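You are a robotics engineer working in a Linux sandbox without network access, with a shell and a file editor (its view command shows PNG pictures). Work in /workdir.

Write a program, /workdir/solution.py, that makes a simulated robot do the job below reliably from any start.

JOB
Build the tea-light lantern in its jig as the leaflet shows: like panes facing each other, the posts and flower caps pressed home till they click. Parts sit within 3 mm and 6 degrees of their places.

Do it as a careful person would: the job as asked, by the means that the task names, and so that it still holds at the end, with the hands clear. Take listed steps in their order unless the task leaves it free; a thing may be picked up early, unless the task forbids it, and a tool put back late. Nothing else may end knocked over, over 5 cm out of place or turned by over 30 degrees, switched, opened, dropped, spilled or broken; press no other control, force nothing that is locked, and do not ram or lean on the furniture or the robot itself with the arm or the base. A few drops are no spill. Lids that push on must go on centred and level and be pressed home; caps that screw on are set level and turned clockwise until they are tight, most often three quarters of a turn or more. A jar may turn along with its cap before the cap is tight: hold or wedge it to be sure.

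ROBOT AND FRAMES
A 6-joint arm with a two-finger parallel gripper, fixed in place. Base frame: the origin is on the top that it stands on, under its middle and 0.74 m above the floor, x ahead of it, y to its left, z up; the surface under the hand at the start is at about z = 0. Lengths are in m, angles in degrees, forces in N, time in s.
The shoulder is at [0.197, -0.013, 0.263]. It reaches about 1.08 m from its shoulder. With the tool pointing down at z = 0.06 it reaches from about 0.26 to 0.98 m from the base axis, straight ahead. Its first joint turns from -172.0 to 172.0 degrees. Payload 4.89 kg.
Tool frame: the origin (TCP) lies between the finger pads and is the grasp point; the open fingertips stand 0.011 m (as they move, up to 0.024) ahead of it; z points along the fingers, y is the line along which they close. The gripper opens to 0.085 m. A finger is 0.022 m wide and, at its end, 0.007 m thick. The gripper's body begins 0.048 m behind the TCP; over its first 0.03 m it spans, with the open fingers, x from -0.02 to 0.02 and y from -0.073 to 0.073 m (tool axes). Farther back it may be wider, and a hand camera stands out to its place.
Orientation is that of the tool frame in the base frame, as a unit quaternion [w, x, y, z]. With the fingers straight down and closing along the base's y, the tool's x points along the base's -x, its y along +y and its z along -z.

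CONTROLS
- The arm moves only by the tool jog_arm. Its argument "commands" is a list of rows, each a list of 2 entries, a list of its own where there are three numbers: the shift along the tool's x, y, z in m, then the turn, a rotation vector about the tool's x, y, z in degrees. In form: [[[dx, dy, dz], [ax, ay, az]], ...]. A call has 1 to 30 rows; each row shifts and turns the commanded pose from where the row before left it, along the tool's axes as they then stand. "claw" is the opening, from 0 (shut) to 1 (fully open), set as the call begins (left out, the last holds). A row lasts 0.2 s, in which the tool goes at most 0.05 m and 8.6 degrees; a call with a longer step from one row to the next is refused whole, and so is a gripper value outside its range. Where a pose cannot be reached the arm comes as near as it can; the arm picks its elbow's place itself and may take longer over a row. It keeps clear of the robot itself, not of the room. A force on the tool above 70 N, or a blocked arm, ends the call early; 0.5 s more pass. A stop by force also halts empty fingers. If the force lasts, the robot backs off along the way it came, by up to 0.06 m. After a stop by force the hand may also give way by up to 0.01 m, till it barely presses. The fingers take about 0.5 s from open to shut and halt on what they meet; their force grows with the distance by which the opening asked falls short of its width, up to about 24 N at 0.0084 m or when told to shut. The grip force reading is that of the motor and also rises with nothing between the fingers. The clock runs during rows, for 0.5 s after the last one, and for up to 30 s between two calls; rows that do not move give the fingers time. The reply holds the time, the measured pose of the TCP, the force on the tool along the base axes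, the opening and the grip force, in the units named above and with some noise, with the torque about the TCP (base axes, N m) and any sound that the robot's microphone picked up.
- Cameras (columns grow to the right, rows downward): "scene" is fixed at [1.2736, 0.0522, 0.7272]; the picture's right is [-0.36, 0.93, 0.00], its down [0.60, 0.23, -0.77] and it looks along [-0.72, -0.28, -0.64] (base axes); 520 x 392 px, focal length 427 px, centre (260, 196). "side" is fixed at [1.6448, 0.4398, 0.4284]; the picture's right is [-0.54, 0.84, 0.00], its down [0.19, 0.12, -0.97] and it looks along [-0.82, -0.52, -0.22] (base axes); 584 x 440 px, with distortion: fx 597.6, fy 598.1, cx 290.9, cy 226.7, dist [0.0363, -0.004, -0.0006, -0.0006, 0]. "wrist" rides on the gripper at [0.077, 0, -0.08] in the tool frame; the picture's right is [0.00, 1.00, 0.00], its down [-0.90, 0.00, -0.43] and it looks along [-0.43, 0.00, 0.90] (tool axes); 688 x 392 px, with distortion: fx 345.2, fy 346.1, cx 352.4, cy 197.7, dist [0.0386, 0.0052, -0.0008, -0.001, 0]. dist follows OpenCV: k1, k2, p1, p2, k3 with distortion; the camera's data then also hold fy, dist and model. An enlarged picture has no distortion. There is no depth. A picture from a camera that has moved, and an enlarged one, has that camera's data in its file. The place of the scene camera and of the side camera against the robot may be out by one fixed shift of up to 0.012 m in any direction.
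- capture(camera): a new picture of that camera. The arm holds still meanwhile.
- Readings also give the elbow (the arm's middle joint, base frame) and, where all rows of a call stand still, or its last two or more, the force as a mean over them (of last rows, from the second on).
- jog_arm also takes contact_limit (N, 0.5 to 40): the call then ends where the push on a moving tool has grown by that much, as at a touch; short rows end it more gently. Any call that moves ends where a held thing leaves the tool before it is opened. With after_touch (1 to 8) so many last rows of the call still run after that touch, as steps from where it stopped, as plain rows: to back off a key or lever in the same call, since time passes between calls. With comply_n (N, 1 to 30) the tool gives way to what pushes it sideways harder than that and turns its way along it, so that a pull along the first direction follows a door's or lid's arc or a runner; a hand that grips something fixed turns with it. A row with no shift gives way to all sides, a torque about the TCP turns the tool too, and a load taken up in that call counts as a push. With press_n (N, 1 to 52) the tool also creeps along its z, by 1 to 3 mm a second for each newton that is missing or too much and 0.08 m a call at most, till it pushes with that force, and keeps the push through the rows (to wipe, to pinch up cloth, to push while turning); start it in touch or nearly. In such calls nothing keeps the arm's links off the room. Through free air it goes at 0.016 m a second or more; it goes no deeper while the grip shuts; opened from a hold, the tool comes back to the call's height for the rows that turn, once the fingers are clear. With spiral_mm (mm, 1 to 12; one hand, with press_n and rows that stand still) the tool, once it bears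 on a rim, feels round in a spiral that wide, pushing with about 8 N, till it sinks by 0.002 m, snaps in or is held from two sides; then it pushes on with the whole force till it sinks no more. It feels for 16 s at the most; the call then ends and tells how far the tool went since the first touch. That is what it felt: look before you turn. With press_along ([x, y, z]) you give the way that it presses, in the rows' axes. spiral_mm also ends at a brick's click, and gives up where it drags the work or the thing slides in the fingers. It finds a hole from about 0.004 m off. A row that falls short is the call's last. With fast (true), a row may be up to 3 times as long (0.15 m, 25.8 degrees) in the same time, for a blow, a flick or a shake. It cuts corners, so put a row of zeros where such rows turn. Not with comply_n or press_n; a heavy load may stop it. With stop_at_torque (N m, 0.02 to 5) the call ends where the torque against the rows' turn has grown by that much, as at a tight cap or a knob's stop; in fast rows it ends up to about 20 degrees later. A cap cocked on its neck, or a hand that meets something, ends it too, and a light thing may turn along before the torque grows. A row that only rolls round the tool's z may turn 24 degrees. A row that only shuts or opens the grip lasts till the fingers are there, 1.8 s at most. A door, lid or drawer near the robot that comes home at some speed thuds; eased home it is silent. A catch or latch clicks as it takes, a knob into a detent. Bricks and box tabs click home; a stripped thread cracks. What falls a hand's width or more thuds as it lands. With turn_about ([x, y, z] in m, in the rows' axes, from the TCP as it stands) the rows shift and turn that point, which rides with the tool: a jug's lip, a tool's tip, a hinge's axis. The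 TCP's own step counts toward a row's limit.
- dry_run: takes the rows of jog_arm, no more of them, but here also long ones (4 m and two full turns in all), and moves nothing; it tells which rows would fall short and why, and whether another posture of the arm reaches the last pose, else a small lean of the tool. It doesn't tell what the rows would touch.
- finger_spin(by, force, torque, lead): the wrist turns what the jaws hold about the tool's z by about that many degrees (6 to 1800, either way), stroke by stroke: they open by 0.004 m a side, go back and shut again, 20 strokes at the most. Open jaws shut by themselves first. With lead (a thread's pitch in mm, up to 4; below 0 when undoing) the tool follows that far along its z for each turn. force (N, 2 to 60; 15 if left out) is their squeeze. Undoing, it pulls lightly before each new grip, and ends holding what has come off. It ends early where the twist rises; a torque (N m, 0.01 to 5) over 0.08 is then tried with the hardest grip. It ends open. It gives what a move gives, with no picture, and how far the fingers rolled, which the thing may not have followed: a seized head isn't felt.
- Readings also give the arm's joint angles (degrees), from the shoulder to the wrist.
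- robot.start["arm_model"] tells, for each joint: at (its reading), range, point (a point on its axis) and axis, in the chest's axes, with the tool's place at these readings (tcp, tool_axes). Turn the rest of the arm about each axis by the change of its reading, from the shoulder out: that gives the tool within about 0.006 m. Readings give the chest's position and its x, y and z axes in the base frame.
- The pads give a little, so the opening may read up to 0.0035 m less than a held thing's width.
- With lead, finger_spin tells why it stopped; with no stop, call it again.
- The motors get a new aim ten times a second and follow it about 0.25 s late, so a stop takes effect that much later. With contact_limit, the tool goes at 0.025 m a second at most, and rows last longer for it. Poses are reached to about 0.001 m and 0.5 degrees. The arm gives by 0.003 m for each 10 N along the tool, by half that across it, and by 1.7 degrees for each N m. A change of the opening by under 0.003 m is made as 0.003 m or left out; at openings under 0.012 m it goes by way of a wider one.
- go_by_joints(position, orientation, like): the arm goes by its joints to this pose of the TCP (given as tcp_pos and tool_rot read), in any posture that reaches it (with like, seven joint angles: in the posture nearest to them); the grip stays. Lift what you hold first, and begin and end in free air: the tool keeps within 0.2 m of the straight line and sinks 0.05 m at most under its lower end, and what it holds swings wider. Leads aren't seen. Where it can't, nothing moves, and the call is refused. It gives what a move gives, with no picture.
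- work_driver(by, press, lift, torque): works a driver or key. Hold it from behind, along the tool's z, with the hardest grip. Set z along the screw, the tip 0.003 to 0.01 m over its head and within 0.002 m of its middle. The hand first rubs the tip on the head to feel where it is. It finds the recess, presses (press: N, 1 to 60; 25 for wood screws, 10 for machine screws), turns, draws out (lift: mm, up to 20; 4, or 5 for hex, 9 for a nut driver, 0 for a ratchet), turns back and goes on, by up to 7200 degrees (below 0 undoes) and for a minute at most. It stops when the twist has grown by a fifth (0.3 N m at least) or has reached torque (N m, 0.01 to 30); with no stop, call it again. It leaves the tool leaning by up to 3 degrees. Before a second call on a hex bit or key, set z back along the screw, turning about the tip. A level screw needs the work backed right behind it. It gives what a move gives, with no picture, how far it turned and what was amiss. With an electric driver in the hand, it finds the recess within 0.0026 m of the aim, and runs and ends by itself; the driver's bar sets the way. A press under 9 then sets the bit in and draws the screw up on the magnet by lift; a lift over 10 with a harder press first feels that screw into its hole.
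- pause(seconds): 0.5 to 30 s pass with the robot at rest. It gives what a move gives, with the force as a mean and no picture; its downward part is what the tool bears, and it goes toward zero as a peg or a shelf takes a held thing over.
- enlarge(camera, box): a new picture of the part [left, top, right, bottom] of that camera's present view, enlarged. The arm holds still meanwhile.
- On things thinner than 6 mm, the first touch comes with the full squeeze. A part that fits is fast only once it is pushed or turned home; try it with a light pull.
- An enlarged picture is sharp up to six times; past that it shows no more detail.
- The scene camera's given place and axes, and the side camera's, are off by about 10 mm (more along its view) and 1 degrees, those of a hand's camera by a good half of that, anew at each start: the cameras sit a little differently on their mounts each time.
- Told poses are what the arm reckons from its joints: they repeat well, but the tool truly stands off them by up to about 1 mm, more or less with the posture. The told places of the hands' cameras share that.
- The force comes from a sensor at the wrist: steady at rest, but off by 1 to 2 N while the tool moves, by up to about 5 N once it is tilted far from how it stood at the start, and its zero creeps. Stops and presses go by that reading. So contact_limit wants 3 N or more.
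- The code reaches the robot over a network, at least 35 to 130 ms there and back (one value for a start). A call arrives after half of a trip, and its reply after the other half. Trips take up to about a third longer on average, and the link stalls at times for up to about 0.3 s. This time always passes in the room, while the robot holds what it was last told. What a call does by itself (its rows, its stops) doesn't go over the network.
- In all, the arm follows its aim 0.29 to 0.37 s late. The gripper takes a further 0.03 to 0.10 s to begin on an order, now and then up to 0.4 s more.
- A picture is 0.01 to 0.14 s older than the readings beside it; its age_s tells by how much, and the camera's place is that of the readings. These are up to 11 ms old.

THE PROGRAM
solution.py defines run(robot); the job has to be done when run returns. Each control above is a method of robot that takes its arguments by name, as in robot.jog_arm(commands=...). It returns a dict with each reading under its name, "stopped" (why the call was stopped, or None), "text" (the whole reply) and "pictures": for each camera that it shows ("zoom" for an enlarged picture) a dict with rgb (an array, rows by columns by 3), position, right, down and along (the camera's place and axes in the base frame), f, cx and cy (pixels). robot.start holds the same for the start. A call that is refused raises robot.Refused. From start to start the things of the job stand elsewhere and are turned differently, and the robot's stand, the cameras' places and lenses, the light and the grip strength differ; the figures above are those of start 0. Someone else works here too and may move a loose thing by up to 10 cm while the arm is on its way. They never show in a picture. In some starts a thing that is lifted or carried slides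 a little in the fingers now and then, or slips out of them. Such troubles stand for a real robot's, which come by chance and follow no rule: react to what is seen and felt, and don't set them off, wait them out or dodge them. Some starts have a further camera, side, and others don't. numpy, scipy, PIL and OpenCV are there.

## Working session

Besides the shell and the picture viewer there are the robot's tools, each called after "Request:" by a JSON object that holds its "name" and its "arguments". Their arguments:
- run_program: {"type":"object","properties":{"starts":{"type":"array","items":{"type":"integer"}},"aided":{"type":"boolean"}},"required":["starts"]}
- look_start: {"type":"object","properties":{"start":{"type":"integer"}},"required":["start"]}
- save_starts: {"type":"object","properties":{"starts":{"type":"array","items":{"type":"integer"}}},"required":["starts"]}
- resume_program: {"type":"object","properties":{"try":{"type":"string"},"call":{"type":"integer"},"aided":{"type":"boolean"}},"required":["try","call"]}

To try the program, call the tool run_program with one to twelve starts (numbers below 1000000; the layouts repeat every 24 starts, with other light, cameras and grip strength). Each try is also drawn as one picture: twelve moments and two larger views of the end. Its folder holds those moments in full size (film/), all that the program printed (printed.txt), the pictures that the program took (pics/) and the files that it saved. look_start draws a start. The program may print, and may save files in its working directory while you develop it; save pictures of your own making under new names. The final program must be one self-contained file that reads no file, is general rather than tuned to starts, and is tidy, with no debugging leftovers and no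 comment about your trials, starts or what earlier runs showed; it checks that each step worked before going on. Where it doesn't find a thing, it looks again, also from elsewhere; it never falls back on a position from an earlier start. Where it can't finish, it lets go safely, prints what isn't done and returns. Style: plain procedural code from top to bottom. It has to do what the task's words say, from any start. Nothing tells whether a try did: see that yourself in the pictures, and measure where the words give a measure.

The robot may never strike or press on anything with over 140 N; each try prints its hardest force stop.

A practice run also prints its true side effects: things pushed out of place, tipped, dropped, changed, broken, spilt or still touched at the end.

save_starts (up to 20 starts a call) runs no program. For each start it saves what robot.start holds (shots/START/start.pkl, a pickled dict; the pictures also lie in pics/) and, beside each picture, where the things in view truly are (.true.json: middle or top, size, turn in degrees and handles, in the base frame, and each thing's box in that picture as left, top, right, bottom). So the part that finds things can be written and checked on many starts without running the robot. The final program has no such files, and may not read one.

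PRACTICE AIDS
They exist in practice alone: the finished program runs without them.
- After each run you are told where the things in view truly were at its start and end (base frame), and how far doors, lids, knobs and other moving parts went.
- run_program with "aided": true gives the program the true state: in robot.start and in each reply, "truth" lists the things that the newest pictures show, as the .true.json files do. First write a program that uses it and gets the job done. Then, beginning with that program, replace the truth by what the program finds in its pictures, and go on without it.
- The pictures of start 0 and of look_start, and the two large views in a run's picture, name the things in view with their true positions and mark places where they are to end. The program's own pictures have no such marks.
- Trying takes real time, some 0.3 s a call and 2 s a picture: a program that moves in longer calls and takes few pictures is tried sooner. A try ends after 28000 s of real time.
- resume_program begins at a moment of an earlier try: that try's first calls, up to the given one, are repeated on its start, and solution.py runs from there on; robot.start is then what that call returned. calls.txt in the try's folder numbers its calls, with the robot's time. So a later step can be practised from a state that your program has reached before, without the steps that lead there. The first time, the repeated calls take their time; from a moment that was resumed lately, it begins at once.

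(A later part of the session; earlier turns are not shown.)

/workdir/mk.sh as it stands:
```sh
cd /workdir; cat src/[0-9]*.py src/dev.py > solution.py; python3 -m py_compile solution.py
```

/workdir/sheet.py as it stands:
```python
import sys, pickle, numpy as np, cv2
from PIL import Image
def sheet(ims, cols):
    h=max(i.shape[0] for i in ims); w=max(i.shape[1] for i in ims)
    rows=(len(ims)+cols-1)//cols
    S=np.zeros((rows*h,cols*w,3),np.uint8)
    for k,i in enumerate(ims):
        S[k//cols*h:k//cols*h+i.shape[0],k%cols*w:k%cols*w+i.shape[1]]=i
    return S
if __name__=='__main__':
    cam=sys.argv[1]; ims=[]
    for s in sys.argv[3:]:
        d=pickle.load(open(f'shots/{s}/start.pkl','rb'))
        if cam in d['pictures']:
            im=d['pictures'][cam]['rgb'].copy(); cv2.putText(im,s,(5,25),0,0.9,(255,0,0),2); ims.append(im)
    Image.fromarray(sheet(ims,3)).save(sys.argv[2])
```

```bash
cd /workdir && bash mk.sh && cat rep.py off.py sim.py ed.py && ls runs | tail -30
```

```text
"""compact report of runs: anomalies only"""
import sys,re,glob
for d in sorted(glob.glob(f'/workdir/runs/{int(sys.argv[1]):03d}_start*'),key=lambda d:int(d.split('start')[1])):
    if len(sys.argv)>2 and d.split('start')[1] not in sys.argv[2:]: continue
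    print('==',d.split('/')[-1]); kind=''; drop=0
    try: lines=open(d+'/out.txt').read().split('\n')
    except FileNotFoundError: continue
    for l in lines:
        m=re.match(r'\s*\d+ (cup|tea light|post|pane|roof frame|cap) ?(\w*)$',l)
        if m: kind=m.group(1)[:4]; continue
        show='>>' in l or 'Error' in l or ('!' in l and 'snap' not in l and 'sank' not in l) or 'DROP' in l or 'spiral' in l or drop>0 or 'NOTE' in l
        drop=2 if 'DROP' in l else drop-1
        m=re.search(r'#\d+ (pick|measure_load|check|measure_lantern) (\[.*?\]) (\[.*?\]) ([\d.]+)(?:.*true-est (\[.*?\]) t(\d+))?',l)
        if m:
            p,r,s=eval(m.group(2)),eval(m.group(3)),float(m.group(4)); t=eval(m.group(5)) if m.group(5) else [0,0,0]
            mx=lambda a:max(map(abs,a))
            if m.group(1)=='pick': show|=s<.55 or mx(t)>2.2 or mx(p)>4
            if m.group(1)=='measure_load': show|=s<.55 or mx(t[:2])>2.2 or abs(t[2])>3.5 or mx(p)>2.5 or mx(r)>1.3
            if m.group(1)=='check': show|=s<.35 or mx(p)>1.6
            if m.group(1)=='measure_lantern': show|=mx(p)>1.2 or s<.25
        m=re.search(r'#\d+ look \w+ +([\d.]+)',l)
        if m: show|=float(m.group(1))<.66
        m=re.search(r'set_in touch \w+ (\[.*?\])',l)
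        if m and kind!='post': show|=eval(m.group(1))[2]>3.5
        if re.search(r'press_home (28|36)',l): show=True
        if show: print(kind,re.sub(r' +',' ',l.replace(', ',','))[:170])
import glob,sys,pickle
exec(''.join(open(f).read() for f in sorted(glob.glob('/workdir/src/[0-9]*.py'))))
from sheet import sheet
from PIL import Image
def folder(run):
    r,_,s=str(run).partition('s'); return glob.glob(f'/workdir/runs/{int(r):03d}_start{s or chr(42)}')[0]
def load(run): return pickle.load(open(folder(run)+'/log.pkl','rb'))
def ps(T): return f"{(T[:3,3]*1000).round(2).tolist()} {turn_of(T).round(2).tolist()}"
def use(e):
    now['mount']=e['mount']; now['at']=now['aim']=e['at']; known.clear(); known.update(e['known']); waiting.update(e['waiting']); built[:]=e['built']; return e['c']
def draw(v,T,E,k=1,col=(0,255,0),im=None):
    if im is None: im=cv2.resize(v['rgb'],None,fx=k,fy=k,interpolation=cv2.INTER_CUBIC)
    if E.shape[1]>12: E=placed(T,E); P=E[:,:3]; P=P[np.sum(E[:,9:12]*(lens(v)[:3,3]-P),1)>=0]
    else: P=carry(T,E)
    for x,y in (project(v,P)+.5)*k-.5:
        if abs(x)<1e4 and abs(y)<1e4: cv2.circle(im,(int(round(x*16)),int(round(y*16))),14,col,-1,cv2.LINE_AA,4)
    return im
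def show(ims,cols=2,w=1400):
    S=sheet(ims,cols)
    if S.shape[1]>w: S=cv2.resize(S,None,fx=w/S.shape[1],fy=w/S.shape[1],interpolation=cv2.INTER_AREA)
    Image.fromarray(S).save('/workdir/pics/a.png')
def dims(V,make,p0,T,free='xyc',reaches=(.002,.001,.0007)):
    p=np.array(p0,float); ax=['xyzabc'.index(c) for c in free]
    for reach in reaches:
        F=[find_edges(v,lens(v),placed(T,make(*p)),reach) for v in V]
        def mv(x):
            c=np.zeros(6); c[ax]=x[:len(ax)]; return T@pose(c[:3]/1000,c[3:]),p+x[len(ax):]/1000
        def f(x):
            M,q=mv(x); E=make(*q)
            return np.concatenate([np.sum((project(v,carry(M,E[r,:3]))-px)*a,1)/sc*1000 for v,(r,px,a,sc,_) in zip(V,F)]+[.01*x])
        r=least_squares(f,np.zeros(len(ax)+len(p)),loss='cauchy',f_scale=.2); T,p=mv(r.x)
    return T,(p*1000).round(2),np.mean(abs(r.fun)<.3).round(2)
def pic(e,tag=''):
    v=use(e); im=draw(v,e['found'],e['model']) if 'found' in e else v['rgb'].copy()
    cv2.putText(im,f"{tag} {e['tag']}",(5,20),0,0.6,(255,0,0),2); return im
if __name__=='__main__':
    ims=[]; cols=int(sys.argv[1])
    for a in sys.argv[2:]:
        if ':' in a: r,a=a.split(':'); L=load(r)
        ims.append(pic(L[int(a)],f'{r}:{a}'))
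    show(ims,cols)
"""offline planner test: kinematics only"""
import sys,pickle,numpy as np,time
from off import *
import off
G=globals()
exec(''.join(open(f).read() for f in sorted(glob.glob('/workdir/src/[0-9]*.py'))))
np.set_printoptions(suppress=True,precision=3)
def layouts():
    try: return pickle.load(open('layouts.pkl','rb'))
    except FileNotFoundError: pass
    import tab; out={}
    for s in range(24):
        d=pickle.load(open(f'shots/{s}/start.pkl','rb')); TT=tab.truth(s); known.clear(); now['scene']=view_of(d['pictures']['scene']); waiting.update({kind: SLOTS.get(kind, np.zeros((1, 3))) for kind in PARTS})
        guess('foot'); [guess(n) for n in wanted()]; sh=[]
        for n,tn in [('cup','brass cup'),('tea light','pink tea light'),('post','corner post'),('pane','pane'),('roof frame','roof frame'),('cap','flower cap')]:
            L=[t for t in TT if tn in t['name']]; c=np.mean([t['centre'] for t in L],0)*[1,1,0]
            if n in known and n!='pane': sh.append(c-known[n][:3,3])
            known[n]=pose(c,L[0]['yaw']*UP) if n=='pane' else pose(c,turn_of(known[n]))
        for n in('foot','leaflet'): known[n]=shifted(known[n],np.median(sh,0))
        out[s]=(dict(known),{k:v for k,v in d.items() if k!='pictures'})
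    pickle.dump(out,open('layouts.pkl','wb')); return out
LL=layouts()
class Robot:
    class Refused(Exception): pass
    def __init__(s,d): s.start=d; w,x,y,z=d['tool_rot']; s.T=pose(d['tcp_pos'],Rotation.from_quat([x,y,z,w]).as_rotvec(degrees=True)); s.w=.085; s.t=0; s.worst={}
    def jog_arm(s,commands,claw=None,contact_limit=None,press_n=None,**k):
        for sh,tu in commands:
            assert np.linalg.norm(sh)<=.05 and np.linalg.norm(tu)<=8.6
            s.T=s.T@pose(sh,tu); s.t+=.2 if not contact_limit else max(.2,np.linalg.norm(sh)/.025)
            p=posture(s.T); b=obstacles(); r=room(s.T,hand_balls(s.w),b)
            if 'foot' in known and 'leaflet' in known: s.worst['wall']=min(s.worst.get('wall',9),r[2:4].min())
            s.worst['smin']=min(s.worst.get('smin',9),p[2]); s.worst['smax']=max(s.worst.get('smax',0),p[2]); s.worst['roll']=max(s.worst.get('roll',0),abs(p[1]))
        s.t+=.6
        if claw is not None: s.w=max(claw*.0852,now['part']['width'] if claw==0 else 0)
        q=Rotation.from_matrix(s.T[:3,:3]).as_quat()
        return dict(tcp_pos=s.T[:3,3],tool_rot=[q[3],*q[:3]],gripper_width=s.w,stopped='touch' if contact_limit==4 else None,heard='snap' if press_n else None)
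def snap(*a,**k): return {}
def guess(name): known[name]=TRUE[name]; return True
def measure(model,T,*a,**k): return T,1.0
def fit(views,model,T,*a,**k): return T,1.0,np.eye(4)
def visible(*a): return 1.0
def search(view,look,period,near,radius):
    f=sys._getframe(1).f_locals; return TRUE[f['other']],0.9*(f['other']==f['name'])
def colour_at(slot): return 'orange' if slot[0]*slot[1]>0 else 'blue'
_install=install
def install(part): now['part']=part; _install(part)
_choose=choose_grip
def choose_grip(part):
    n,T,g=_choose(part); TILTS.append(round(np.degrees(np.arcsin(g[0,2])))); return n,T,g
_way_to=way_to
def way_to(goal,balls):
    try: return _way_to(goal,balls)
    except Trouble:
        start,boxes=now['aim'],obstacles(); print('  start',start[:3,3],start[:3,2],np.round(posture(start)[:3],2),'goal',goal[:3,3],goal[:3,2],np.round(posture(goal)[:3],2))
        ends = [(T, room(T, balls, boxes), (carry(T, balls[:, :3])[:, 2] - balls[:, 3]).min()) for T in (start, goal)]
        for height in np.arange(.17,.4,.08):
            A, B = (within_reach(raised(T, max(0, height - lowest))) for T, _, lowest in ends); way = line(start, A) + arc(A, B, 0) + line(B, goal)
            M=np.array([room(T, balls, boxes) - np.minimum(0.025, np.minimum(*(free + 0.2 * gap(T, end) for end, free, _ in ends))) + 0.003 for T in way])
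            print('   h',round(height,2),len(way),[(int(b),int(M[:,b].argmin()),round(float(M[:,b].min()),3)) for b in np.flatnonzero(M.min(0)<0)])
        raise
if __name__=='__main__':
    for s in map(int,sys.argv[1:]):
        TRUE,d=LL[s%24]; TRUE=dict(TRUE); TILTS=[]; r=Robot(d); t0=time.time(); sys.stdout.write(f'{s} ')
        run(r); print('   ',round(r.t),'s',{k:round(float(v),3) for k,v in r.worst.items()},TILTS,round(time.time()-t0))
import glob
def rep(a,b,count=1):
    hits=[f for f in sorted(glob.glob('/workdir/src/*.py')) if a in open(f).read()]
    if len(hits)>1: hits=[h for h in hits if "dev" not in h]
    assert len(hits)==1,(a[:60],hits)
    s=open(hits[0]).read(); assert count==0 or s.count(a)==count,(a[:60],s.count(a)); open(hits[0],'w').write(s.replace(a,b))
def redef(name,new):
    import re
    for f in sorted(glob.glob('/workdir/src/[0-9]*.py')):
        s=open(f).read(); m=re.search(r'^def '+name+r'\(.*?(?=^\S|\Z)',s,re.S|re.M)
        if m:
            tail=m.group(0)[len(m.group(0).rstrip('\n')):]
            open(f,'w').write(s[:m.start()]+(new.strip('\n')+tail if new.strip() else '')+s[m.end():]); return
    raise KeyError(name)
017_start1
017_start3
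017_start5
018_start10
018_start11
018_start3
018_start4
018_start6
018_start7
018_start8
018_start9
019_start12
019_start13
019_start14
019_start15
019_start16
019_start17
019_start18
019_start19
019_start20
019_start21
019_start22
019_start23
020_start14
021_start3
022_start15
023_start12
023_start13
023_start14
023_start15
```

Request:
{"name": "run_program", "arguments": {"starts": [12,13,14,15,16,17,18,19,20,21,22,23], "aided": true}}

```text
start 12: the program ran to its end; ended at 524 s after 321 calls; force stops 0; side effects: none; picture: runs/024_start12/film.png
truly, at the start (base frame, m): brass cup middle [0.742, -0.228, 0.006], turned -164.0 degrees; pink tea light middle [0.513, -0.02, 0.008], turned 72.0 degrees; orange pane middle [0.721, -0.388, 0.054], turned -44.0 degrees; blue pane middle [0.803, -0.469, 0.054], turned -44.0 degrees; orange pane middle [0.843, -0.428, 0.054], turned -44.0 degrees; blue pane middle [0.761, -0.347, 0.054], turned -44.0 degrees; roof frame middle [0.393, -0.374, 0.011], turned -51.0 degrees; corner post middle [0.563, -0.455, 0.068], turned -50.0 degrees; corner post middle [0.598, -0.498, 0.068], turned -50.0 degrees; corner post middle [0.633, -0.54, 0.068], turned -50.0 degrees; corner post middle [0.668, -0.583, 0.068], turned -50.0 degrees; flower cap middle [0.369, 0.028, 0.026], turned -63.0 degrees; flower cap middle [0.416, 0.052, 0.026], turned -13.0 degrees; flower cap middle [0.462, 0.076, 0.026], turned 37.0 degrees; flower cap middle [0.508, 0.1, 0.026], turned 87.0 degrees; peg strip middle [0.439, 0.064, 0.014], turned -63.0 degrees
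truly, at the end (base frame, m): brass cup middle [0.592, -0.258, 0.033], turned -180.0 degrees; pink tea light middle [0.591, -0.258, 0.037], turned 72.0 degrees; orange pane middle [0.557, -0.224, 0.075], turned 45.0 degrees; blue pane middle [0.625, -0.224, 0.075], turned -45.0 degrees; orange pane middle [0.625, -0.293, 0.075], turned -135.0 degrees; blue pane middle [0.558, -0.292, 0.075], turned -45.0 degrees; roof frame middle [0.591, -0.258, 0.136], turned -45.0 degrees; corner post middle [0.591, -0.19, 0.075], turned -45.0 degrees; corner post middle [0.659, -0.258, 0.075], turned -45.0 degrees; corner post middle [0.591, -0.326, 0.075], turned -45.0 degrees; corner post middle [0.523, -0.258, 0.075], turned -45.0 degrees; flower cap middle [0.659, -0.259, 0.144], turned -75.0 degrees; flower cap middle [0.591, -0.326, 0.144], turned -69.0 degrees; flower cap middle [0.523, -0.258, 0.144], turned -20.0 degrees; flower cap middle [0.591, -0.191, 0.144], turned 30.0 degrees; lantern foot middle [0.591, -0.258, 0.02], turned -45.0 degrees
The lantern is built.

start 13: the program ran to its end; ended at 480 s after 318 calls; force stops 0; side effects: none; picture: runs/024_start13/film.png
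truly, at the start (base frame, m): brass cup middle [0.58, 0.385, 0.006], turned -74.0 degrees; pink tea light middle [0.637, 0.497, 0.008], turned 129.0 degrees; orange pane middle [0.466, 0.068, 0.054], turned -150.0 degrees; blue pane middle [0.366, 0.01, 0.054], turned -150.0 degrees; orange pane middle [0.395, -0.039, 0.054], turned -150.0 degrees; blue pane middle [0.494, 0.019, 0.054], turned -150.0 degrees; roof frame middle [0.78, 0.264, 0.011], turned 70.0 degrees; corner post middle [0.384, 0.192, 0.068], turned -131.0 degrees; corner post middle [0.347, 0.15, 0.068], turned -131.0 degrees; corner post middle [0.311, 0.108, 0.068], turned -131.0 degrees; corner post middle [0.275, 0.067, 0.068], turned -131.0 degrees; flower cap middle [0.775, 0.5, 0.026], turned -102.0 degrees; flower cap middle [0.826, 0.489, 0.026], turned -52.0 degrees; flower cap middle [0.877, 0.479, 0.026], turned -2.0 degrees; flower cap middle [0.928, 0.468, 0.026], turned 48.0 degrees
truly, at the end (base frame, m): brass cup middle [0.556, 0.222, 0.033], turned -90.0 degrees; pink tea light middle [0.556, 0.223, 0.037], turned 125.0 degrees; orange pane middle [0.521, 0.257, 0.075], turned -135.0 degrees; blue pane middle [0.59, 0.256, 0.075], turned -45.0 degrees; orange pane middle [0.59, 0.189, 0.075], turned -135.0 degrees; blue pane middle [0.522, 0.188, 0.075], turned -45.0 degrees; roof frame middle [0.556, 0.223, 0.136], turned 45.0 degrees; corner post middle [0.556, 0.291, 0.075], turned -135.0 degrees; corner post middle [0.488, 0.223, 0.075], turned -135.0 degrees; corner post middle [0.555, 0.155, 0.075], turned -135.0 degrees; corner post middle [0.623, 0.223, 0.075], turned -135.0 degrees; flower cap middle [0.556, 0.291, 0.144], turned -119.0 degrees; flower cap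 middle [0.488, 0.223, 0.144], turned -54.0 degrees; flower cap middle [0.556, 0.155, 0.144], turned -35.0 degrees; flower cap middle [0.624, 0.223, 0.144], turned 60.0 degrees; lantern foot middle [0.556, 0.223, 0.02], turned -135.0 degrees
The lantern is built.

start 14: the program ran to its end; ended at 458 s after 303 calls; force stops 0; side effects: none; picture: runs/024_start14/film.png
truly, at the start (base frame, m): brass cup middle [0.111, -0.45, 0.006], turned -131.0 degrees; pink tea light middle [0.166, -0.62, 0.008], turned 136.0 degrees; orange pane middle [0.287, -0.801, 0.054], turned -91.0 degrees; blue pane middle [0.286, -0.916, 0.054], turned -91.0 degrees; orange pane middle [0.343, -0.917, 0.054], turned -91.0 degrees; blue pane middle [0.344, -0.802, 0.054], turned -91.0 degrees; roof frame middle [0.394, -0.322, 0.011], turned 4.0 degrees; corner post middle [0.175, -0.766, 0.068], turned -89.0 degrees; corner post middle [0.176, -0.821, 0.068], turned -89.0 degrees; corner post middle [0.177, -0.876, 0.068], turned -89.0 degrees; corner post middle [0.178, -0.931, 0.068], turned -89.0 degrees; flower cap middle [0.265, -0.159, 0.026], turned -72.0 degrees; flower cap middle [0.314, -0.143, 0.026], turned -22.0 degrees; flower cap middle [0.363, -0.126, 0.026], turned 28.0 degrees; flower cap middle [0.413, -0.11, 0.026], turned 78.0 degrees
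truly, at the end (base frame, m): brass cup middle [0.286, -0.551, 0.033], turned -116.0 degrees; pink tea light middle [0.286, -0.551, 0.037], turned 137.0 degrees; orange pane middle [0.286, -0.503, 0.075], turned 0.0 degrees; blue pane middle [0.333, -0.551, 0.075], turned -90.0 degrees; orange pane middle [0.286, -0.599, 0.075], turned -180.0 degrees; blue pane middle [0.238, -0.551, 0.075], turned -90.0 degrees; roof frame middle [0.285, -0.55, 0.136], turned 0.0 degrees; corner post middle [0.237, -0.503, 0.075], turned -90.0 degrees; corner post middle [0.333, -0.502, 0.075], turned -90.0 degrees; corner post middle [0.237, -0.599, 0.075], turned -90.0 degrees; corner post middle [0.333, -0.598, 0.075], turned -180.0 degrees; flower cap middle [0.265, -0.159, 0.026], turned -72.0 degrees; flower cap middle [0.378, -0.245, 0.003], turned -63.0 degrees; flower cap middle [0.236, -0.503, 0.144], turned -4.0 degrees; flower cap middle [0.332, -0.502, 0.144], turned 30.0 degrees; peg strip middle [0.339, -0.134, 0.014], turned -72.0 degrees
cap: the part slipped out of the fingers
cap: the cap is not where it was seen
cap: the cap is not where it was seen
Stopped: the cap is not where it was seen.

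start 15: the program ran to its end; ended at 257 s after 174 calls; force stops 0; side effects: none; picture: runs/024_start15/film.png
truly, at the start (base frame, m): brass cup middle [0.722, -0.217, 0.006], turned 25.0 degrees; pink tea light middle [0.476, -0.148, 0.008], turned -67.0 degrees; orange pane middle [0.307, -0.409, 0.054], turned 171.0 degrees; blue pane middle [0.194, -0.392, 0.054], turned 171.0 degrees; orange pane middle [0.185, -0.448, 0.054], turned 171.0 degrees; blue pane middle [0.299, -0.465, 0.054], turned 171.0 degrees; roof frame middle [0.718, -0.341, 0.011], turned 171.0 degrees; corner post middle [0.313, -0.182, 0.068], turned -160.0 degrees; corner post middle [0.261, -0.201, 0.068], turned -160.0 degrees; corner post middle [0.21, -0.22, 0.068], turned -160.0 degrees; corner post middle [0.158, -0.24, 0.068], turned -160.0 degrees; flower cap middle [0.935, -0.195, 0.026], turned -178.0 degrees; flower cap middle [0.937, -0.247, 0.026], turned -128.0 degrees; flower cap middle [0.939, -0.299, 0.026], turned -78.0 degrees; flower cap middle [0.94, -0.351, 0.026], turned -28.0 degrees; leaflet middle [0.634, -0.572, 0.133], turned 178.0 degrees
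truly, at the end (base frame, m): brass cup middle [0.55, -0.285, 0.033], turned 8.0 degrees; pink tea light middle [0.551, -0.285, 0.037], turned -80.0 degrees; orange pane middle [0.503, -0.286, 0.075], turned -90.0 degrees; blue pane middle [0.194, -0.392, 0.054], turned 171.0 degrees; orange pane middle [0.185, -0.448, 0.054], turned 171.0 degrees; blue pane middle [0.299, -0.465, 0.054], turned 171.0 degrees; roof frame middle [0.718, -0.341, 0.011], turned 171.0 degrees; corner post middle [0.503, -0.237, 0.075], turned 180.0 degrees; corner post middle [0.502, -0.333, 0.075], turned -180.0 degrees; corner post middle [0.598, -0.333, 0.075], turned -90.0 degrees; corner post middle [0.599, -0.237, 0.075], turned -90.0 degrees; flower cap middle [0.935, -0.195, 0.026], turned -178.0 degrees; flower cap middle [0.937, -0.247, 0.026], turned -128.0 degrees; flower cap middle [0.939, -0.299, 0.026], turned -78.0 degrees; flower cap middle [0.94, -0.351, 0.026], turned -28.0 degrees; lantern foot middle [0.551, -0.285, 0.02], turned 180.0 degrees
cup: the cup is not where it was seen
Stopped: the pane does not sit right.

start 16: the program ran to its end; ended at 504 s after 318 calls; force stops 0; side effects: none; picture: runs/024_start16/film.png
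truly, at the start (base frame, m): brass cup middle [0.525, 0.437, 0.006], turned 87.0 degrees; pink tea light middle [0.834, 0.643, 0.008], turned 172.0 degrees; orange pane middle [0.437, 0.021, 0.054], turned -152.0 degrees; blue pane middle [0.336, -0.034, 0.054], turned -152.0 degrees; orange pane middle [0.363, -0.084, 0.054], turned -152.0 degrees; blue pane middle [0.464, -0.029, 0.054], turned -152.0 degrees; roof frame middle [0.859, 0.267, 0.011], turned -145.0 degrees; corner post middle [0.346, 0.306, 0.068], turned -114.0 degrees; corner post middle [0.323, 0.256, 0.068], turned -114.0 degrees; corner post middle [0.3, 0.206, 0.068], turned -114.0 degrees; corner post middle [0.277, 0.156, 0.068], turned -114.0 degrees; flower cap middle [0.625, 0.559, 0.026], turned -118.0 degrees; flower cap middle [0.671, 0.534, 0.026], turned -68.0 degrees; flower cap middle [0.717, 0.509, 0.026], turned -18.0 degrees; flower cap middle [0.763, 0.485, 0.026], turned 32.0 degrees; lantern foot middle [0.555, 0.223, 0.02], turned -135.0 degrees
truly, at the end (base frame, m): brass cup middle [0.556, 0.223, 0.033], turned 72.0 degrees; pink tea light middle [0.555, 0.222, 0.037], turned -171.0 degrees; orange pane middle [0.522, 0.257, 0.075], turned -135.0 degrees; blue pane middle [0.59, 0.257, 0.075], turned -45.0 degrees; orange pane middle [0.589, 0.189, 0.075], turned -135.0 degrees; blue pane middle [0.522, 0.188, 0.075], turned -45.0 degrees; roof frame middle [0.556, 0.223, 0.136], turned -135.0 degrees; corner post middle [0.556, 0.291, 0.075], turned -135.0 degrees; corner post middle [0.488, 0.223, 0.075], turned -135.0 degrees; corner post middle [0.556, 0.155, 0.075], turned -135.0 degrees; corner post middle [0.624, 0.223, 0.075], turned -135.0 degrees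; flower cap middle [0.556, 0.291, 0.144], turned -150.0 degrees; flower cap middle [0.556, 0.155, 0.144], turned -99.0 degrees; flower cap middle [0.624, 0.223, 0.144], turned -35.0 degrees; flower cap middle [0.488, 0.223, 0.144], turned 30.0 degrees; lantern foot middle [0.556, 0.223, 0.02], turned -135.0 degrees
The lantern is built.

start 17: the program ran to its end; ended at 122 s after 76 calls; force stops 0; side effects: none; picture: runs/024_start17/film.png
truly, at the start (base frame, m): brass cup middle [0.468, 0.32, 0.006], turned 84.0 degrees; pink tea light middle [0.669, 0.044, 0.008], turned -179.0 degrees; orange pane middle [0.543, 0.003, 0.054], turned -139.0 degrees; blue pane middle [0.456, -0.072, 0.054], turned -139.0 degrees; orange pane middle [0.494, -0.116, 0.054], turned -139.0 degrees; blue pane middle [0.581, -0.04, 0.054], turned -139.0 degrees; roof frame middle [0.789, 0.262, 0.011], turned -53.0 degrees; corner post middle [0.462, 0.071, 0.068], turned -128.0 degrees; corner post middle [0.428, 0.027, 0.068], turned -128.0 degrees; corner post middle [0.394, -0.016, 0.068], turned -128.0 degrees; corner post middle [0.36, -0.059, 0.068], turned -128.0 degrees; flower cap middle [0.804, 0.491, 0.026], turned -148.0 degrees; flower cap middle [0.832, 0.447, 0.026], turned -98.0 degrees; flower cap middle [0.859, 0.403, 0.026], turned -48.0 degrees; flower cap middle [0.886, 0.359, 0.026], turned 2.0 degrees; post stand middle [0.411, 0.006, 0.01], turned -128.0 degrees
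truly, at the end (base frame, m): brass cup middle [0.59, 0.187, 0.033], turned 75.0 degrees; pink tea light middle [0.669, 0.044, 0.008], turned -179.0 degrees; orange pane middle [0.543, 0.003, 0.054], turned -139.0 degrees; blue pane middle [0.456, -0.072, 0.054], turned -139.0 degrees; orange pane middle [0.494, -0.116, 0.054], turned -139.0 degrees; blue pane middle [0.581, -0.04, 0.054], turned -139.0 degrees; roof frame middle [0.789, 0.262, 0.011], turned -53.0 degrees; corner post middle [0.462, 0.071, 0.068], turned -128.0 degrees; corner post middle [0.428, 0.027, 0.068], turned -128.0 degrees; corner post middle [0.394, -0.016, 0.068], turned -128.0 degrees; corner post middle [0.36, -0.059, 0.068], turned -128.0 degrees; flower cap middle [0.804, 0.491, 0.026], turned -148.0 degrees; flower cap middle [0.832, 0.447, 0.026], turned -98.0 degrees; flower cap middle [0.859, 0.403, 0.026], turned -48.0 degrees; flower cap middle [0.886, 0.359, 0.026], turned 2.0 degrees; lantern foot middle [0.59, 0.187, 0.02], turned -135.0 degrees
cup: the part slipped out of the fingers
cup: the cup would not go in
Stopped: the cup would not go in.

start 18: the program ran to its end; ended at 499 s after 323 calls; force stops 0; side effects: none; picture: runs/024_start18/film.png
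truly, at the start (base frame, m): brass cup middle [0.418, -0.444, 0.006], turned -3.0 degrees; pink tea light middle [0.372, -0.237, 0.008], turned 118.0 degrees; orange pane middle [0.332, -0.771, 0.054], turned -66.0 degrees; blue pane middle [0.379, -0.876, 0.054], turned -66.0 degrees; orange pane middle [0.431, -0.853, 0.054], turned -66.0 degrees; blue pane middle [0.384, -0.748, 0.054], turned -66.0 degrees; roof frame middle [0.307, -0.358, 0.011], turned 2.0 degrees; corner post middle [0.085, -0.722, 0.068], turned -81.0 degrees; corner post middle [0.094, -0.776, 0.068], turned -81.0 degrees; corner post middle [0.102, -0.83, 0.068], turned -81.0 degrees; corner post middle [0.111, -0.885, 0.068], turned -81.0 degrees; flower cap middle [0.25, -0.132, 0.026], turned -98.0 degrees; flower cap middle [0.302, -0.139, 0.026], turned -48.0 degrees; flower cap middle [0.353, -0.146, 0.026], turned 2.0 degrees; flower cap middle [0.405, -0.153, 0.026], turned 52.0 degrees; post stand middle [0.098, -0.803, 0.01], turned -81.0 degrees
truly, at the end (base frame, m): brass cup middle [0.286, -0.551, 0.033], turned -16.0 degrees; pink tea light middle [0.286, -0.551, 0.037], turned 87.0 degrees; orange pane middle [0.284, -0.503, 0.075], turned 0.0 degrees; blue pane middle [0.333, -0.551, 0.075], turned -90.0 degrees; orange pane middle [0.284, -0.598, 0.075], turned 0.0 degrees; blue pane middle [0.237, -0.551, 0.075], turned -91.0 degrees; roof frame middle [0.285, -0.551, 0.136], turned 0.0 degrees; corner post middle [0.237, -0.599, 0.075], turned -90.0 degrees; corner post middle [0.237, -0.503, 0.075], turned -90.0 degrees; corner post middle [0.333, -0.503, 0.075], turned -90.0 degrees; corner post middle [0.333, -0.599, 0.075], turned -91.0 degrees; flower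 cap middle [0.332, -0.599, 0.144], turned -104.0 degrees; flower cap middle [0.236, -0.599, 0.144], turned -56.0 degrees; flower cap middle [0.237, -0.503, 0.144], turned -36.0 degrees; flower cap middle [0.333, -0.503, 0.144], turned 29.0 degrees; lantern foot middle [0.285, -0.551, 0.02], turned -90.0 degrees
The lantern is built.

start 19: the program ran to its end; ended at 481 s after 320 calls; force stops 0; side effects: none; picture: runs/024_start19/film.png
truly, at the start (base frame, m): brass cup middle [0.541, 0.485, 0.006], turned -15.0 degrees; pink tea light middle [0.707, 0.445, 0.008], turned 95.0 degrees; orange pane middle [0.462, -0.024, 0.054], turned -125.0 degrees; blue pane middle [0.396, -0.118, 0.054], turned -125.0 degrees; orange pane middle [0.442, -0.151, 0.054], turned -125.0 degrees; blue pane middle [0.508, -0.057, 0.054], turned -125.0 degrees; roof frame middle [0.785, 0.331, 0.011], turned 74.0 degrees; corner post middle [0.383, 0.152, 0.068], turned -117.0 degrees; corner post middle [0.358, 0.103, 0.068], turned -117.0 degrees; corner post middle [0.333, 0.054, 0.068], turned -117.0 degrees; corner post middle [0.308, 0.005, 0.068], turned -117.0 degrees; flower cap middle [0.83, 0.501, 0.026], turned -139.0 degrees; flower cap middle [0.864, 0.462, 0.026], turned -89.0 degrees; flower cap middle [0.898, 0.422, 0.026], turned -39.0 degrees; flower cap middle [0.933, 0.383, 0.026], turned 11.0 degrees; leaflet middle [0.794, -0.047, 0.133], turned -141.0 degrees
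truly, at the end (base frame, m): brass cup middle [0.591, 0.187, 0.033], turned -44.0 degrees; pink tea light middle [0.592, 0.188, 0.037], turned 65.0 degrees; orange pane middle [0.557, 0.221, 0.075], turned -135.0 degrees; blue pane middle [0.625, 0.222, 0.075], turned -45.0 degrees; orange pane middle [0.625, 0.154, 0.075], turned -135.0 degrees; blue pane middle [0.557, 0.154, 0.075], turned -45.0 degrees; roof frame middle [0.592, 0.188, 0.136], turned 45.0 degrees; corner post middle [0.591, 0.255, 0.075], turned -135.0 degrees; corner post middle [0.523, 0.188, 0.075], turned -135.0 degrees; corner post middle [0.591, 0.12, 0.075], turned -135.0 degrees; corner post middle [0.659, 0.187, 0.075], turned -45.0 degrees; flower cap middle [0.592, 0.255, 0.144], turned -166.0 degrees; flower cap middle [0.524, 0.188, 0.144], turned -115.0 degrees; flower cap middle [0.66, 0.187, 0.144], turned -65.0 degrees; flower cap middle [0.591, 0.12, 0.144], turned -16.0 degrees; lantern foot middle [0.591, 0.187, 0.02], turned -135.0 degrees
The lantern is built.

start 20: the program ran to its end; ended at 482 s after 324 calls; force stops 0; side effects: none; picture: runs/024_start20/film.png
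truly, at the start (base frame, m): brass cup middle [0.43, 0.313, 0.006], turned 99.0 degrees; pink tea light middle [0.689, 0.122, 0.008], turned 3.0 degrees; orange pane middle [0.482, 0.076, 0.054], turned -133.0 degrees; blue pane middle [0.404, -0.009, 0.054], turned -133.0 degrees; orange pane middle [0.446, -0.047, 0.054], turned -133.0 degrees; blue pane middle [0.524, 0.037, 0.054], turned -133.0 degrees; roof frame middle [0.835, 0.284, 0.011], turned -133.0 degrees; corner post middle [0.406, 0.176, 0.068], turned -157.0 degrees; corner post middle [0.355, 0.155, 0.068], turned -157.0 degrees; corner post middle [0.305, 0.134, 0.068], turned -157.0 degrees; corner post middle [0.254, 0.112, 0.068], turned -157.0 degrees; flower cap middle [0.725, 0.529, 0.026], turned -170.0 degrees; flower cap middle [0.733, 0.478, 0.026], turned -120.0 degrees; flower cap middle [0.742, 0.427, 0.026], turned -70.0 degrees; flower cap middle [0.751, 0.375, 0.026], turned -20.0 degrees; pane stand middle [0.464, 0.014, 0.013], turned -133.0 degrees
truly, at the end (base frame, m): brass cup middle [0.592, 0.188, 0.033], turned 87.0 degrees; pink tea light middle [0.592, 0.188, 0.037], turned 4.0 degrees; orange pane middle [0.557, 0.222, 0.075], turned -135.0 degrees; blue pane middle [0.625, 0.222, 0.075], turned -45.0 degrees; orange pane middle [0.625, 0.153, 0.075], turned -135.0 degrees; blue pane middle [0.557, 0.154, 0.075], turned -45.0 degrees; roof frame middle [0.591, 0.188, 0.136], turned -135.0 degrees; corner post middle [0.591, 0.255, 0.075], turned -135.0 degrees; corner post middle [0.523, 0.187, 0.075], turned -135.0 degrees; corner post middle [0.591, 0.12, 0.075], turned -135.0 degrees; corner post middle [0.659, 0.188, 0.075], turned -135.0 degrees; flower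 cap middle [0.659, 0.188, 0.144], turned 150.0 degrees; flower cap middle [0.591, 0.12, 0.144], turned -175.0 degrees; flower cap middle [0.523, 0.188, 0.144], turned -95.0 degrees; flower cap middle [0.591, 0.256, 0.144], turned 0.0 degrees; lantern foot middle [0.591, 0.187, 0.02], turned -135.0 degrees
roof frame: the roof frame is not where it was seen
The lantern is built.

start 21: the program ran to its end; ended at 478 s after 318 calls; force stops 0; side effects: none; picture: runs/024_start21/film.png
truly, at the start (base frame, m): brass cup middle [0.665, -0.4, 0.006], turned -118.0 degrees; pink tea light middle [0.792, -0.019, 0.008], turned -12.0 degrees; orange pane middle [0.378, -0.364, 0.054], turned -174.0 degrees; blue pane middle [0.263, -0.377, 0.054], turned -174.0 degrees; orange pane middle [0.27, -0.434, 0.054], turned -174.0 degrees; blue pane middle [0.384, -0.421, 0.054], turned -174.0 degrees; roof frame middle [0.736, -0.262, 0.011], turned -167.0 degrees; corner post middle [0.419, -0.105, 0.068], turned -175.0 degrees; corner post middle [0.365, -0.11, 0.068], turned -175.0 degrees; corner post middle [0.31, -0.114, 0.068], turned -175.0 degrees; corner post middle [0.255, -0.119, 0.068], turned -175.0 degrees; flower cap middle [0.924, -0.181, 0.026], turned -143.0 degrees; flower cap middle [0.955, -0.223, 0.026], turned -93.0 degrees; flower cap middle [0.986, -0.265, 0.026], turned -43.0 degrees; flower cap middle [1.018, -0.306, 0.026], turned 7.0 degrees; lantern foot middle [0.55, -0.285, 0.02], turned 180.0 degrees
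truly, at the end (base frame, m): brass cup middle [0.551, -0.285, 0.033], turned -118.0 degrees; pink tea light middle [0.55, -0.285, 0.037], turned -80.0 degrees; orange pane middle [0.549, -0.237, 0.075], turned -179.0 degrees; blue pane middle [0.598, -0.285, 0.075], turned -90.0 degrees; orange pane middle [0.551, -0.334, 0.075], turned -180.0 degrees; blue pane middle [0.502, -0.286, 0.075], turned -90.0 degrees; roof frame middle [0.55, -0.285, 0.136], turned -180.0 degrees; corner post middle [0.598, -0.237, 0.075], turned -180.0 degrees; corner post middle [0.502, -0.237, 0.075], turned -180.0 degrees; corner post middle [0.502, -0.333, 0.075], turned 180.0 degrees; corner post middle [0.598, -0.333, 0.075], turned -180.0 degrees; flower cap middle [0.598, -0.237, 0.144], turned -165.0 degrees; flower cap middle [0.502, -0.237, 0.144], turned -100.0 degrees; flower cap middle [0.502, -0.333, 0.144], turned -65.0 degrees; flower cap middle [0.598, -0.333, 0.144], turned 22.0 degrees; lantern foot middle [0.55, -0.285, 0.02], turned -180.0 degrees
The lantern is built.

start 22: the program ran to its end; ended at 199 s after 116 calls; force stops 0; side effects: none; picture: runs/024_start22/film.png
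truly, at the start (base frame, m): brass cup middle [0.437, -0.432, 0.006], turned 28.0 degrees; pink tea light middle [0.789, -0.108, 0.008], turned -111.0 degrees; orange pane middle [0.306, -0.341, 0.054], turned -169.0 degrees; blue pane middle [0.193, -0.363, 0.054], turned -169.0 degrees; orange pane middle [0.204, -0.419, 0.054], turned -169.0 degrees; blue pane middle [0.317, -0.397, 0.054], turned -169.0 degrees; roof frame middle [0.74, -0.249, 0.011], turned -170.0 degrees; corner post middle [0.438, -0.128, 0.068], turned -169.0 degrees; corner post middle [0.384, -0.139, 0.068], turned -169.0 degrees; corner post middle [0.33, -0.15, 0.068], turned -169.0 degrees; corner post middle [0.276, -0.161, 0.068], turned -169.0 degrees; flower cap middle [0.927, -0.192, 0.026], turned -142.0 degrees; flower cap middle [0.959, -0.233, 0.026], turned -92.0 degrees; flower cap middle [0.991, -0.275, 0.026], turned -42.0 degrees; flower cap middle [1.023, -0.316, 0.026], turned 8.0 degrees; lantern foot middle [0.55, -0.285, 0.02], turned 180.0 degrees
truly, at the end (base frame, m): brass cup middle [0.55, -0.285, 0.033], turned 44.0 degrees; pink tea light middle [0.55, -0.284, 0.037], turned -155.0 degrees; orange pane middle [0.306, -0.341, 0.054], turned -169.0 degrees; blue pane middle [0.193, -0.363, 0.054], turned -169.0 degrees; orange pane middle [0.204, -0.419, 0.054], turned -169.0 degrees; blue pane middle [0.317, -0.397, 0.054], turned -169.0 degrees; roof frame middle [0.74, -0.249, 0.011], turned -170.0 degrees; corner post middle [0.502, -0.332, 0.075], turned -180.0 degrees; corner post middle [0.502, -0.236, 0.075], turned -180.0 degrees; corner post middle [0.33, -0.15, 0.068], turned -169.0 degrees; corner post middle [0.276, -0.161, 0.068], turned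 -169.0 degrees; flower cap middle [0.927, -0.192, 0.026], turned -142.0 degrees; flower cap middle [0.959, -0.233, 0.026], turned -92.0 degrees; flower cap middle [0.991, -0.275, 0.026], turned -42.0 degrees; flower cap middle [1.023, -0.316, 0.026], turned 8.0 degrees; lantern foot middle [0.55, -0.284, 0.02], turned -180.0 degrees
post: the post would not go in
Stopped: the post would not go in.

start 23: the program ran to its end; ended at 489 s after 319 calls; force stops 0; side effects: none; picture: runs/024_start23/film.png
truly, at the start (base frame, m): brass cup middle [0.389, 0.247, 0.006], turned 153.0 degrees; pink tea light middle [0.548, 0.31, 0.008], turned -149.0 degrees; orange pane middle [0.526, -0.04, 0.054], turned -159.0 degrees; blue pane middle [0.419, -0.082, 0.054], turned -159.0 degrees; orange pane middle [0.44, -0.135, 0.054], turned -159.0 degrees; blue pane middle [0.547, -0.093, 0.054], turned -159.0 degrees; roof frame middle [0.811, 0.291, 0.011], turned -125.0 degrees; corner post middle [0.384, 0.086, 0.068], turned -119.0 degrees; corner post middle [0.357, 0.038, 0.068], turned -119.0 degrees; corner post middle [0.331, -0.01, 0.068], turned -119.0 degrees; corner post middle [0.304, -0.058, 0.068], turned -119.0 degrees; flower cap middle [0.814, 0.608, 0.026], turned -171.0 degrees; flower cap middle [0.822, 0.556, 0.026], turned -121.0 degrees; flower cap middle [0.83, 0.505, 0.026], turned -71.0 degrees; flower cap middle [0.838, 0.454, 0.026], turned -21.0 degrees; lantern foot middle [0.59, 0.187, 0.02], turned -135.0 degrees
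truly, at the end (base frame, m): brass cup middle [0.591, 0.188, 0.033], turned 135.0 degrees; pink tea light middle [0.591, 0.188, 0.037], turned -147.0 degrees; orange pane middle [0.557, 0.222, 0.075], turned -135.0 degrees; blue pane middle [0.624, 0.222, 0.075], turned -45.0 degrees; orange pane middle [0.625, 0.153, 0.075], turned -135.0 degrees; blue pane middle [0.557, 0.155, 0.075], turned -45.0 degrees; roof frame middle [0.591, 0.188, 0.136], turned -135.0 degrees; corner post middle [0.591, 0.256, 0.075], turned -135.0 degrees; corner post middle [0.523, 0.188, 0.075], turned -135.0 degrees; corner post middle [0.591, 0.12, 0.075], turned -135.0 degrees; corner post middle [0.659, 0.187, 0.075], turned -45.0 degrees; flower cap middle [0.659, 0.188, 0.144], turned 164.0 degrees; flower cap middle [0.591, 0.12, 0.144], turned -160.0 degrees; flower cap middle [0.523, 0.188, 0.144], turned -93.0 degrees; flower cap middle [0.59, 0.256, 0.144], turned -45.0 degrees; lantern foot middle [0.591, 0.188, 0.02], turned -135.0 degrees
The lantern is built.
```

```bash
cd /workdir && python3 rep.py 24 14 15 17 22
```

```text
== 024_start14
tea   90 set_in touch True [-0.6,-0.6,4.0] 61.2 [0.7,0.4,1.5]
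pane  240 #45 measure_load [0.0,-0.1,2.9] [-0.0,0.0,0.1] 0.86 | true-est [0.1,0.4,-2.3] t0
roof  352 #66 measure_lantern [0.3,-0.6,0.0] [0.0,0.0,-0.2] 0.12 
cap  438 ! thud stopped in row 15: the held thing left the tool; the command [0.3145,-0.4704,0.1957]
cap  438 DROP from [315.0,-142.0,43.0]
cap  438 [([0.265,-0.159,0.026],0),([0.378,-0.245,0.003],0),([0.236,-0.503,0.144],0),([0.332,-0.502,0.144],0)]
cap  438 [([0.265,-0.159,0.026],0),([0.378,-0.245,0.003],0),([0.236,-0.503,0.144],0),([0.332,-0.502,0.144],0)]
cap  438 >> cap: the part slipped out of the fingers
cap  448 #83 pick [2.4,-3.2,0.0] [0.0,0.0,0.0] 0.15 | true-est [-51.6,2.7,0.0] t0
cap  448 >> cap: the cap is not where it was seen
cap  456 #85 pick [0.0,0.0,0.0] [0.0,0.0,0.0] 0.00 | true-est [-49.2,-0.2,0.0] t0
cap  456 >> cap: the cap is not where it was seen
cap  456 >> Stopped: the cap is not where it was seen.
== 024_start15
cup  50 #14 pick [0.0,0.0,0.0] [0.0,0.0,-0.0] 0.00 | true-est [-45.0,81.5,0.5] t0
cup  50 >> cup: the cup is not where it was seen
tea   95 set_in touch True [-0.0,-0.9,4.7] 60.9 [0.0,-0.6,0.9]
post  217 set_in spiral True [-0.3,-2.8,1.5] 114.7 [-0.7,-1.4,1.4]
pane  255 #49 check [0.0,-0.2,0.0] [0.0,0.0,0.0] 0.12 
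pane  255 >> Stopped: the pane does not sit right.
== 024_start17
cup  59 ! None stopped in row 3: the held thing left the tool; the commande [0.4675,0.3209,0.1691]
cup  59 DROP from [468.0,320.0,24.0]
cup  59 [([0.467,0.321,0.006],0)]
cup  59 [([0.467,0.321,0.006],0)]
cup  59 >> cup: the part slipped out of the fingers
cup  90 set_in spiral True [-3.0,-0.2,3.9] 53.9 [-0.6,-0.3,3.1]
cup  104 set_in spiral True [2.4,1.8,3.1] 53.1 [0.8,-1.3,1.1]
cup  118 set_in spiral True [-2.7,-2.0,3.4] 53.4 [0.5,0.8,1.6]
cup  119 >> cup: the cup would not go in
cup  119 >> Stopped: the cup would not go in.
== 024_start22
tea   90 set_in touch True [0.4,-0.1,4.4] 60.8 [0.2,-0.1,0.4]
post  142 #29 measure_load [-0.0,-0.8,-4.3] [0.2,5.9,-0.1] 0.33 | true-est [5.9,0.7,-35.2] t0
post  154 set_in spiral False [-0.8,6.8,35.6] 151.6 [4.7,3.3,10.4]
post  157 #31 measure_load [0.0,-0.1,-0.9] [0.2,3.2,-0.2] 0.32 | true-est [2.5,1.4,-33.5] t2
post  157 #32 measure_lantern [-0.3,1.6,0.0] [0.0,0.0,0.1] 0.23 
post  178 set_in spiral False [-0.6,-2.3,33.6] 150.5 [1.8,1.9,7.0]
post  181 #33 measure_load [-0.0,-0.0,-1.2] [0.2,4.4,-0.2] 0.28 | true-est [0.8,1.5,-34.1] t2
post  181 #34 measure_lantern [1.2,2.2,0.0] [0.0,0.0,-0.2] 0.14 
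post  195 set_in spiral True [-0.0,-2.3,33.7] 150.6 [0.3,-0.6,-0.5]
post  196 >> post: the post would not go in
post  196 >> Stopped: the post would not go in.
```

```bash
cd /workdir && python3 rep.py 24 12 13 16 18 19 20 21 23
```

```text
== 024_start12
tea   92 set_in touch True [0.3,-0.0,4.2] 61.1 [0.8,0.1,2.2]
post  125 set_in spiral True [0.3,-0.4,1.2] 112.1 [0.2,0.1,1.7]
post  206 set_in spiral False [-1.2,-2.4,-1.2] 111.1 [3.8,0.8,6.3]
post  242 set_in spiral True [0.6,-3.1,0.7] 112.0 [0.0,-0.1,1.7]
pane  313 #51 check [0.0,0.2,0.0] [0.0,0.0,-0.0] 0.30 
pane  331 #54 measure_load [-0.0,-0.2,-3.6] [-0.0,0.2,-0.1] 0.67 | true-est [-0.7,-0.0,3.1] t0
roof  390 #65 measure_lantern [-0.2,-0.0,0.0] [0.0,0.0,-0.1] 0.20 
cap  522 >> The lantern is built.
== 024_start13
tea   91 set_in touch True [0.7,0.1,4.6] 60.8 [0.6,1.1,0.4]
pane  303 #56 check [0.0,0.3,0.0] [0.0,0.0,-0.0] 0.34 
roof  350 #65 measure_lantern [-0.2,0.2,0.0] [0.0,0.0,-0.1] 0.15 
cap  364 #68 pick [2.3,-4.1,0.0] [0.0,0.0,0.0] 0.97 | true-est [0.6,0.2,0.0] t0
cap  374 #69 measure_load [-0.0,-0.0,0.2] [-2.3,0.1,-0.0] 1.00 | true-est [0.1,-0.1,0.0] t3
cap  466 #84 measure_load [0.0,-0.1,0.2] [1.8,0.4,0.0] 0.72 | true-est [0.2,0.5,0.3] t1
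cap  478 >> The lantern is built.
== 024_start16
tea   104 set_in touch True [-0.1,-0.0,4.1] 62.3 [-0.3,-1.1,0.7]
pane  313 #55 measure_load [0.0,0.2,2.7] [-0.0,-0.1,-0.0] 0.85 | true-est [0.5,0.4,-2.2] t0
roof  373 #66 measure_lantern [-0.3,0.7,0.0] [0.0,0.0,0.0] 0.15 
cap  428 #75 measure_load [-0.0,0.1,-0.3] [1.5,-0.0,0.0] 1.00 | true-est [-0.3,-0.2,-0.2] t2
cap  502 >> The lantern is built.
== 024_start18
cup  69 #15 measure_load [1.2,-0.4,-0.3] [-0.3,2.2,0.0] 0.57 | true-est [-1.3,-1.0,0.1] t0
tea   98 set_in touch True [-0.5,-0.4,5.4] 61.4 [0.0,0.0,1.3]
post  131 set_in spiral True [0.6,-0.2,0.6] 112.8 [0.1,0.0,0.9]
roof  364 #66 measure_lantern [0.1,-0.5,0.0] [0.0,0.0,-0.3] 0.15 
cap  484 #85 measure_load [-0.1,-0.4,-1.3] [-2.4,-0.7,0.0] 0.72 | true-est [-0.2,1.1,0.9] t2
cap  497 >> The lantern is built.
== 024_start19
tea   89 set_in touch True [0.3,-0.7,3.9] 60.9 [0.6,0.5,1.5]
post  118 set_in spiral True [1.4,-0.3,1.4] 112.6 [-0.7,0.5,0.8]
roof  353 #65 measure_lantern [-0.3,-0.2,0.0] [0.0,0.0,-0.5] 0.18 
cap  406 #74 measure_load [0.0,-0.1,0.4] [-1.8,0.8,-0.0] 0.97 | true-est [0.6,-0.1,0.2] t1
cap  479 >> The lantern is built.
== 024_start20
tea   88 set_in touch True [0.6,0.1,4.1] 60.4 [-0.3,-0.1,2.0]
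roof  336 #63 pick [5.5,-1.3,0.0] [0.0,0.0,0.3] 0.14 | true-est [-32.3,-41.9,0.5] t0
roof  336 >> roof frame: the roof frame is not where it was seen
roof  355 #67 measure_lantern [0.6,-0.7,0.0] [0.0,0.0,0.8] 0.18 
cap  379 #71 measure_load [-0.0,0.0,-1.0] [-1.6,-0.2,-0.0] 1.00 | true-est [-0.3,0.2,0.0] t1
cap  479 >> The lantern is built.
== 024_start21
tea   89 set_in touch True [0.3,-0.3,4.0] 60.8 [0.4,0.6,0.9]
pane  320 #59 measure_load [-0.0,0.2,-4.0] [-0.0,0.1,-0.1] 0.68 | true-est [-0.3,-0.0,-0.7] t0
roof  347 #65 measure_lantern [0.2,-0.4,0.0] [0.0,0.0,-0.2] 0.17 
cap  463 #84 measure_load [-0.0,-0.0,1.1] [6.3,2.3,-0.0] 0.65 | true-est [-1.0,0.7,0.0] t6
cap  476 >> The lantern is built.
== 024_start23
tea   89 set_in touch True [0.3,-0.1,4.5] 61.0 [0.3,0.2,1.9]
post  110 #24 measure_load [0.1,-0.2,-3.0] [-0.0,-0.1,0.0] 0.67 | true-est [-0.3,-0.6,0.2] t0
post  118 set_in spiral True [0.1,-0.9,1.3] 116.0 [-1.1,0.3,0.9]
post  153 set_in spiral True [0.7,-0.3,1.3] 114.5 [-0.1,0.2,1.2]
pane  314 #56 check [0.0,-0.6,0.0] [0.0,0.0,0.0] 0.30 
roof  360 #65 measure_lantern [0.2,-0.0,0.0] [0.0,0.0,-0.1] 0.16 
cap  383 #69 measure_load [-0.0,-0.0,0.0] [-1.6,-0.1,-0.0] 1.00 | true-est [-0.4,0.4,0.4] t2
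cap  487 >> The lantern is built.
```

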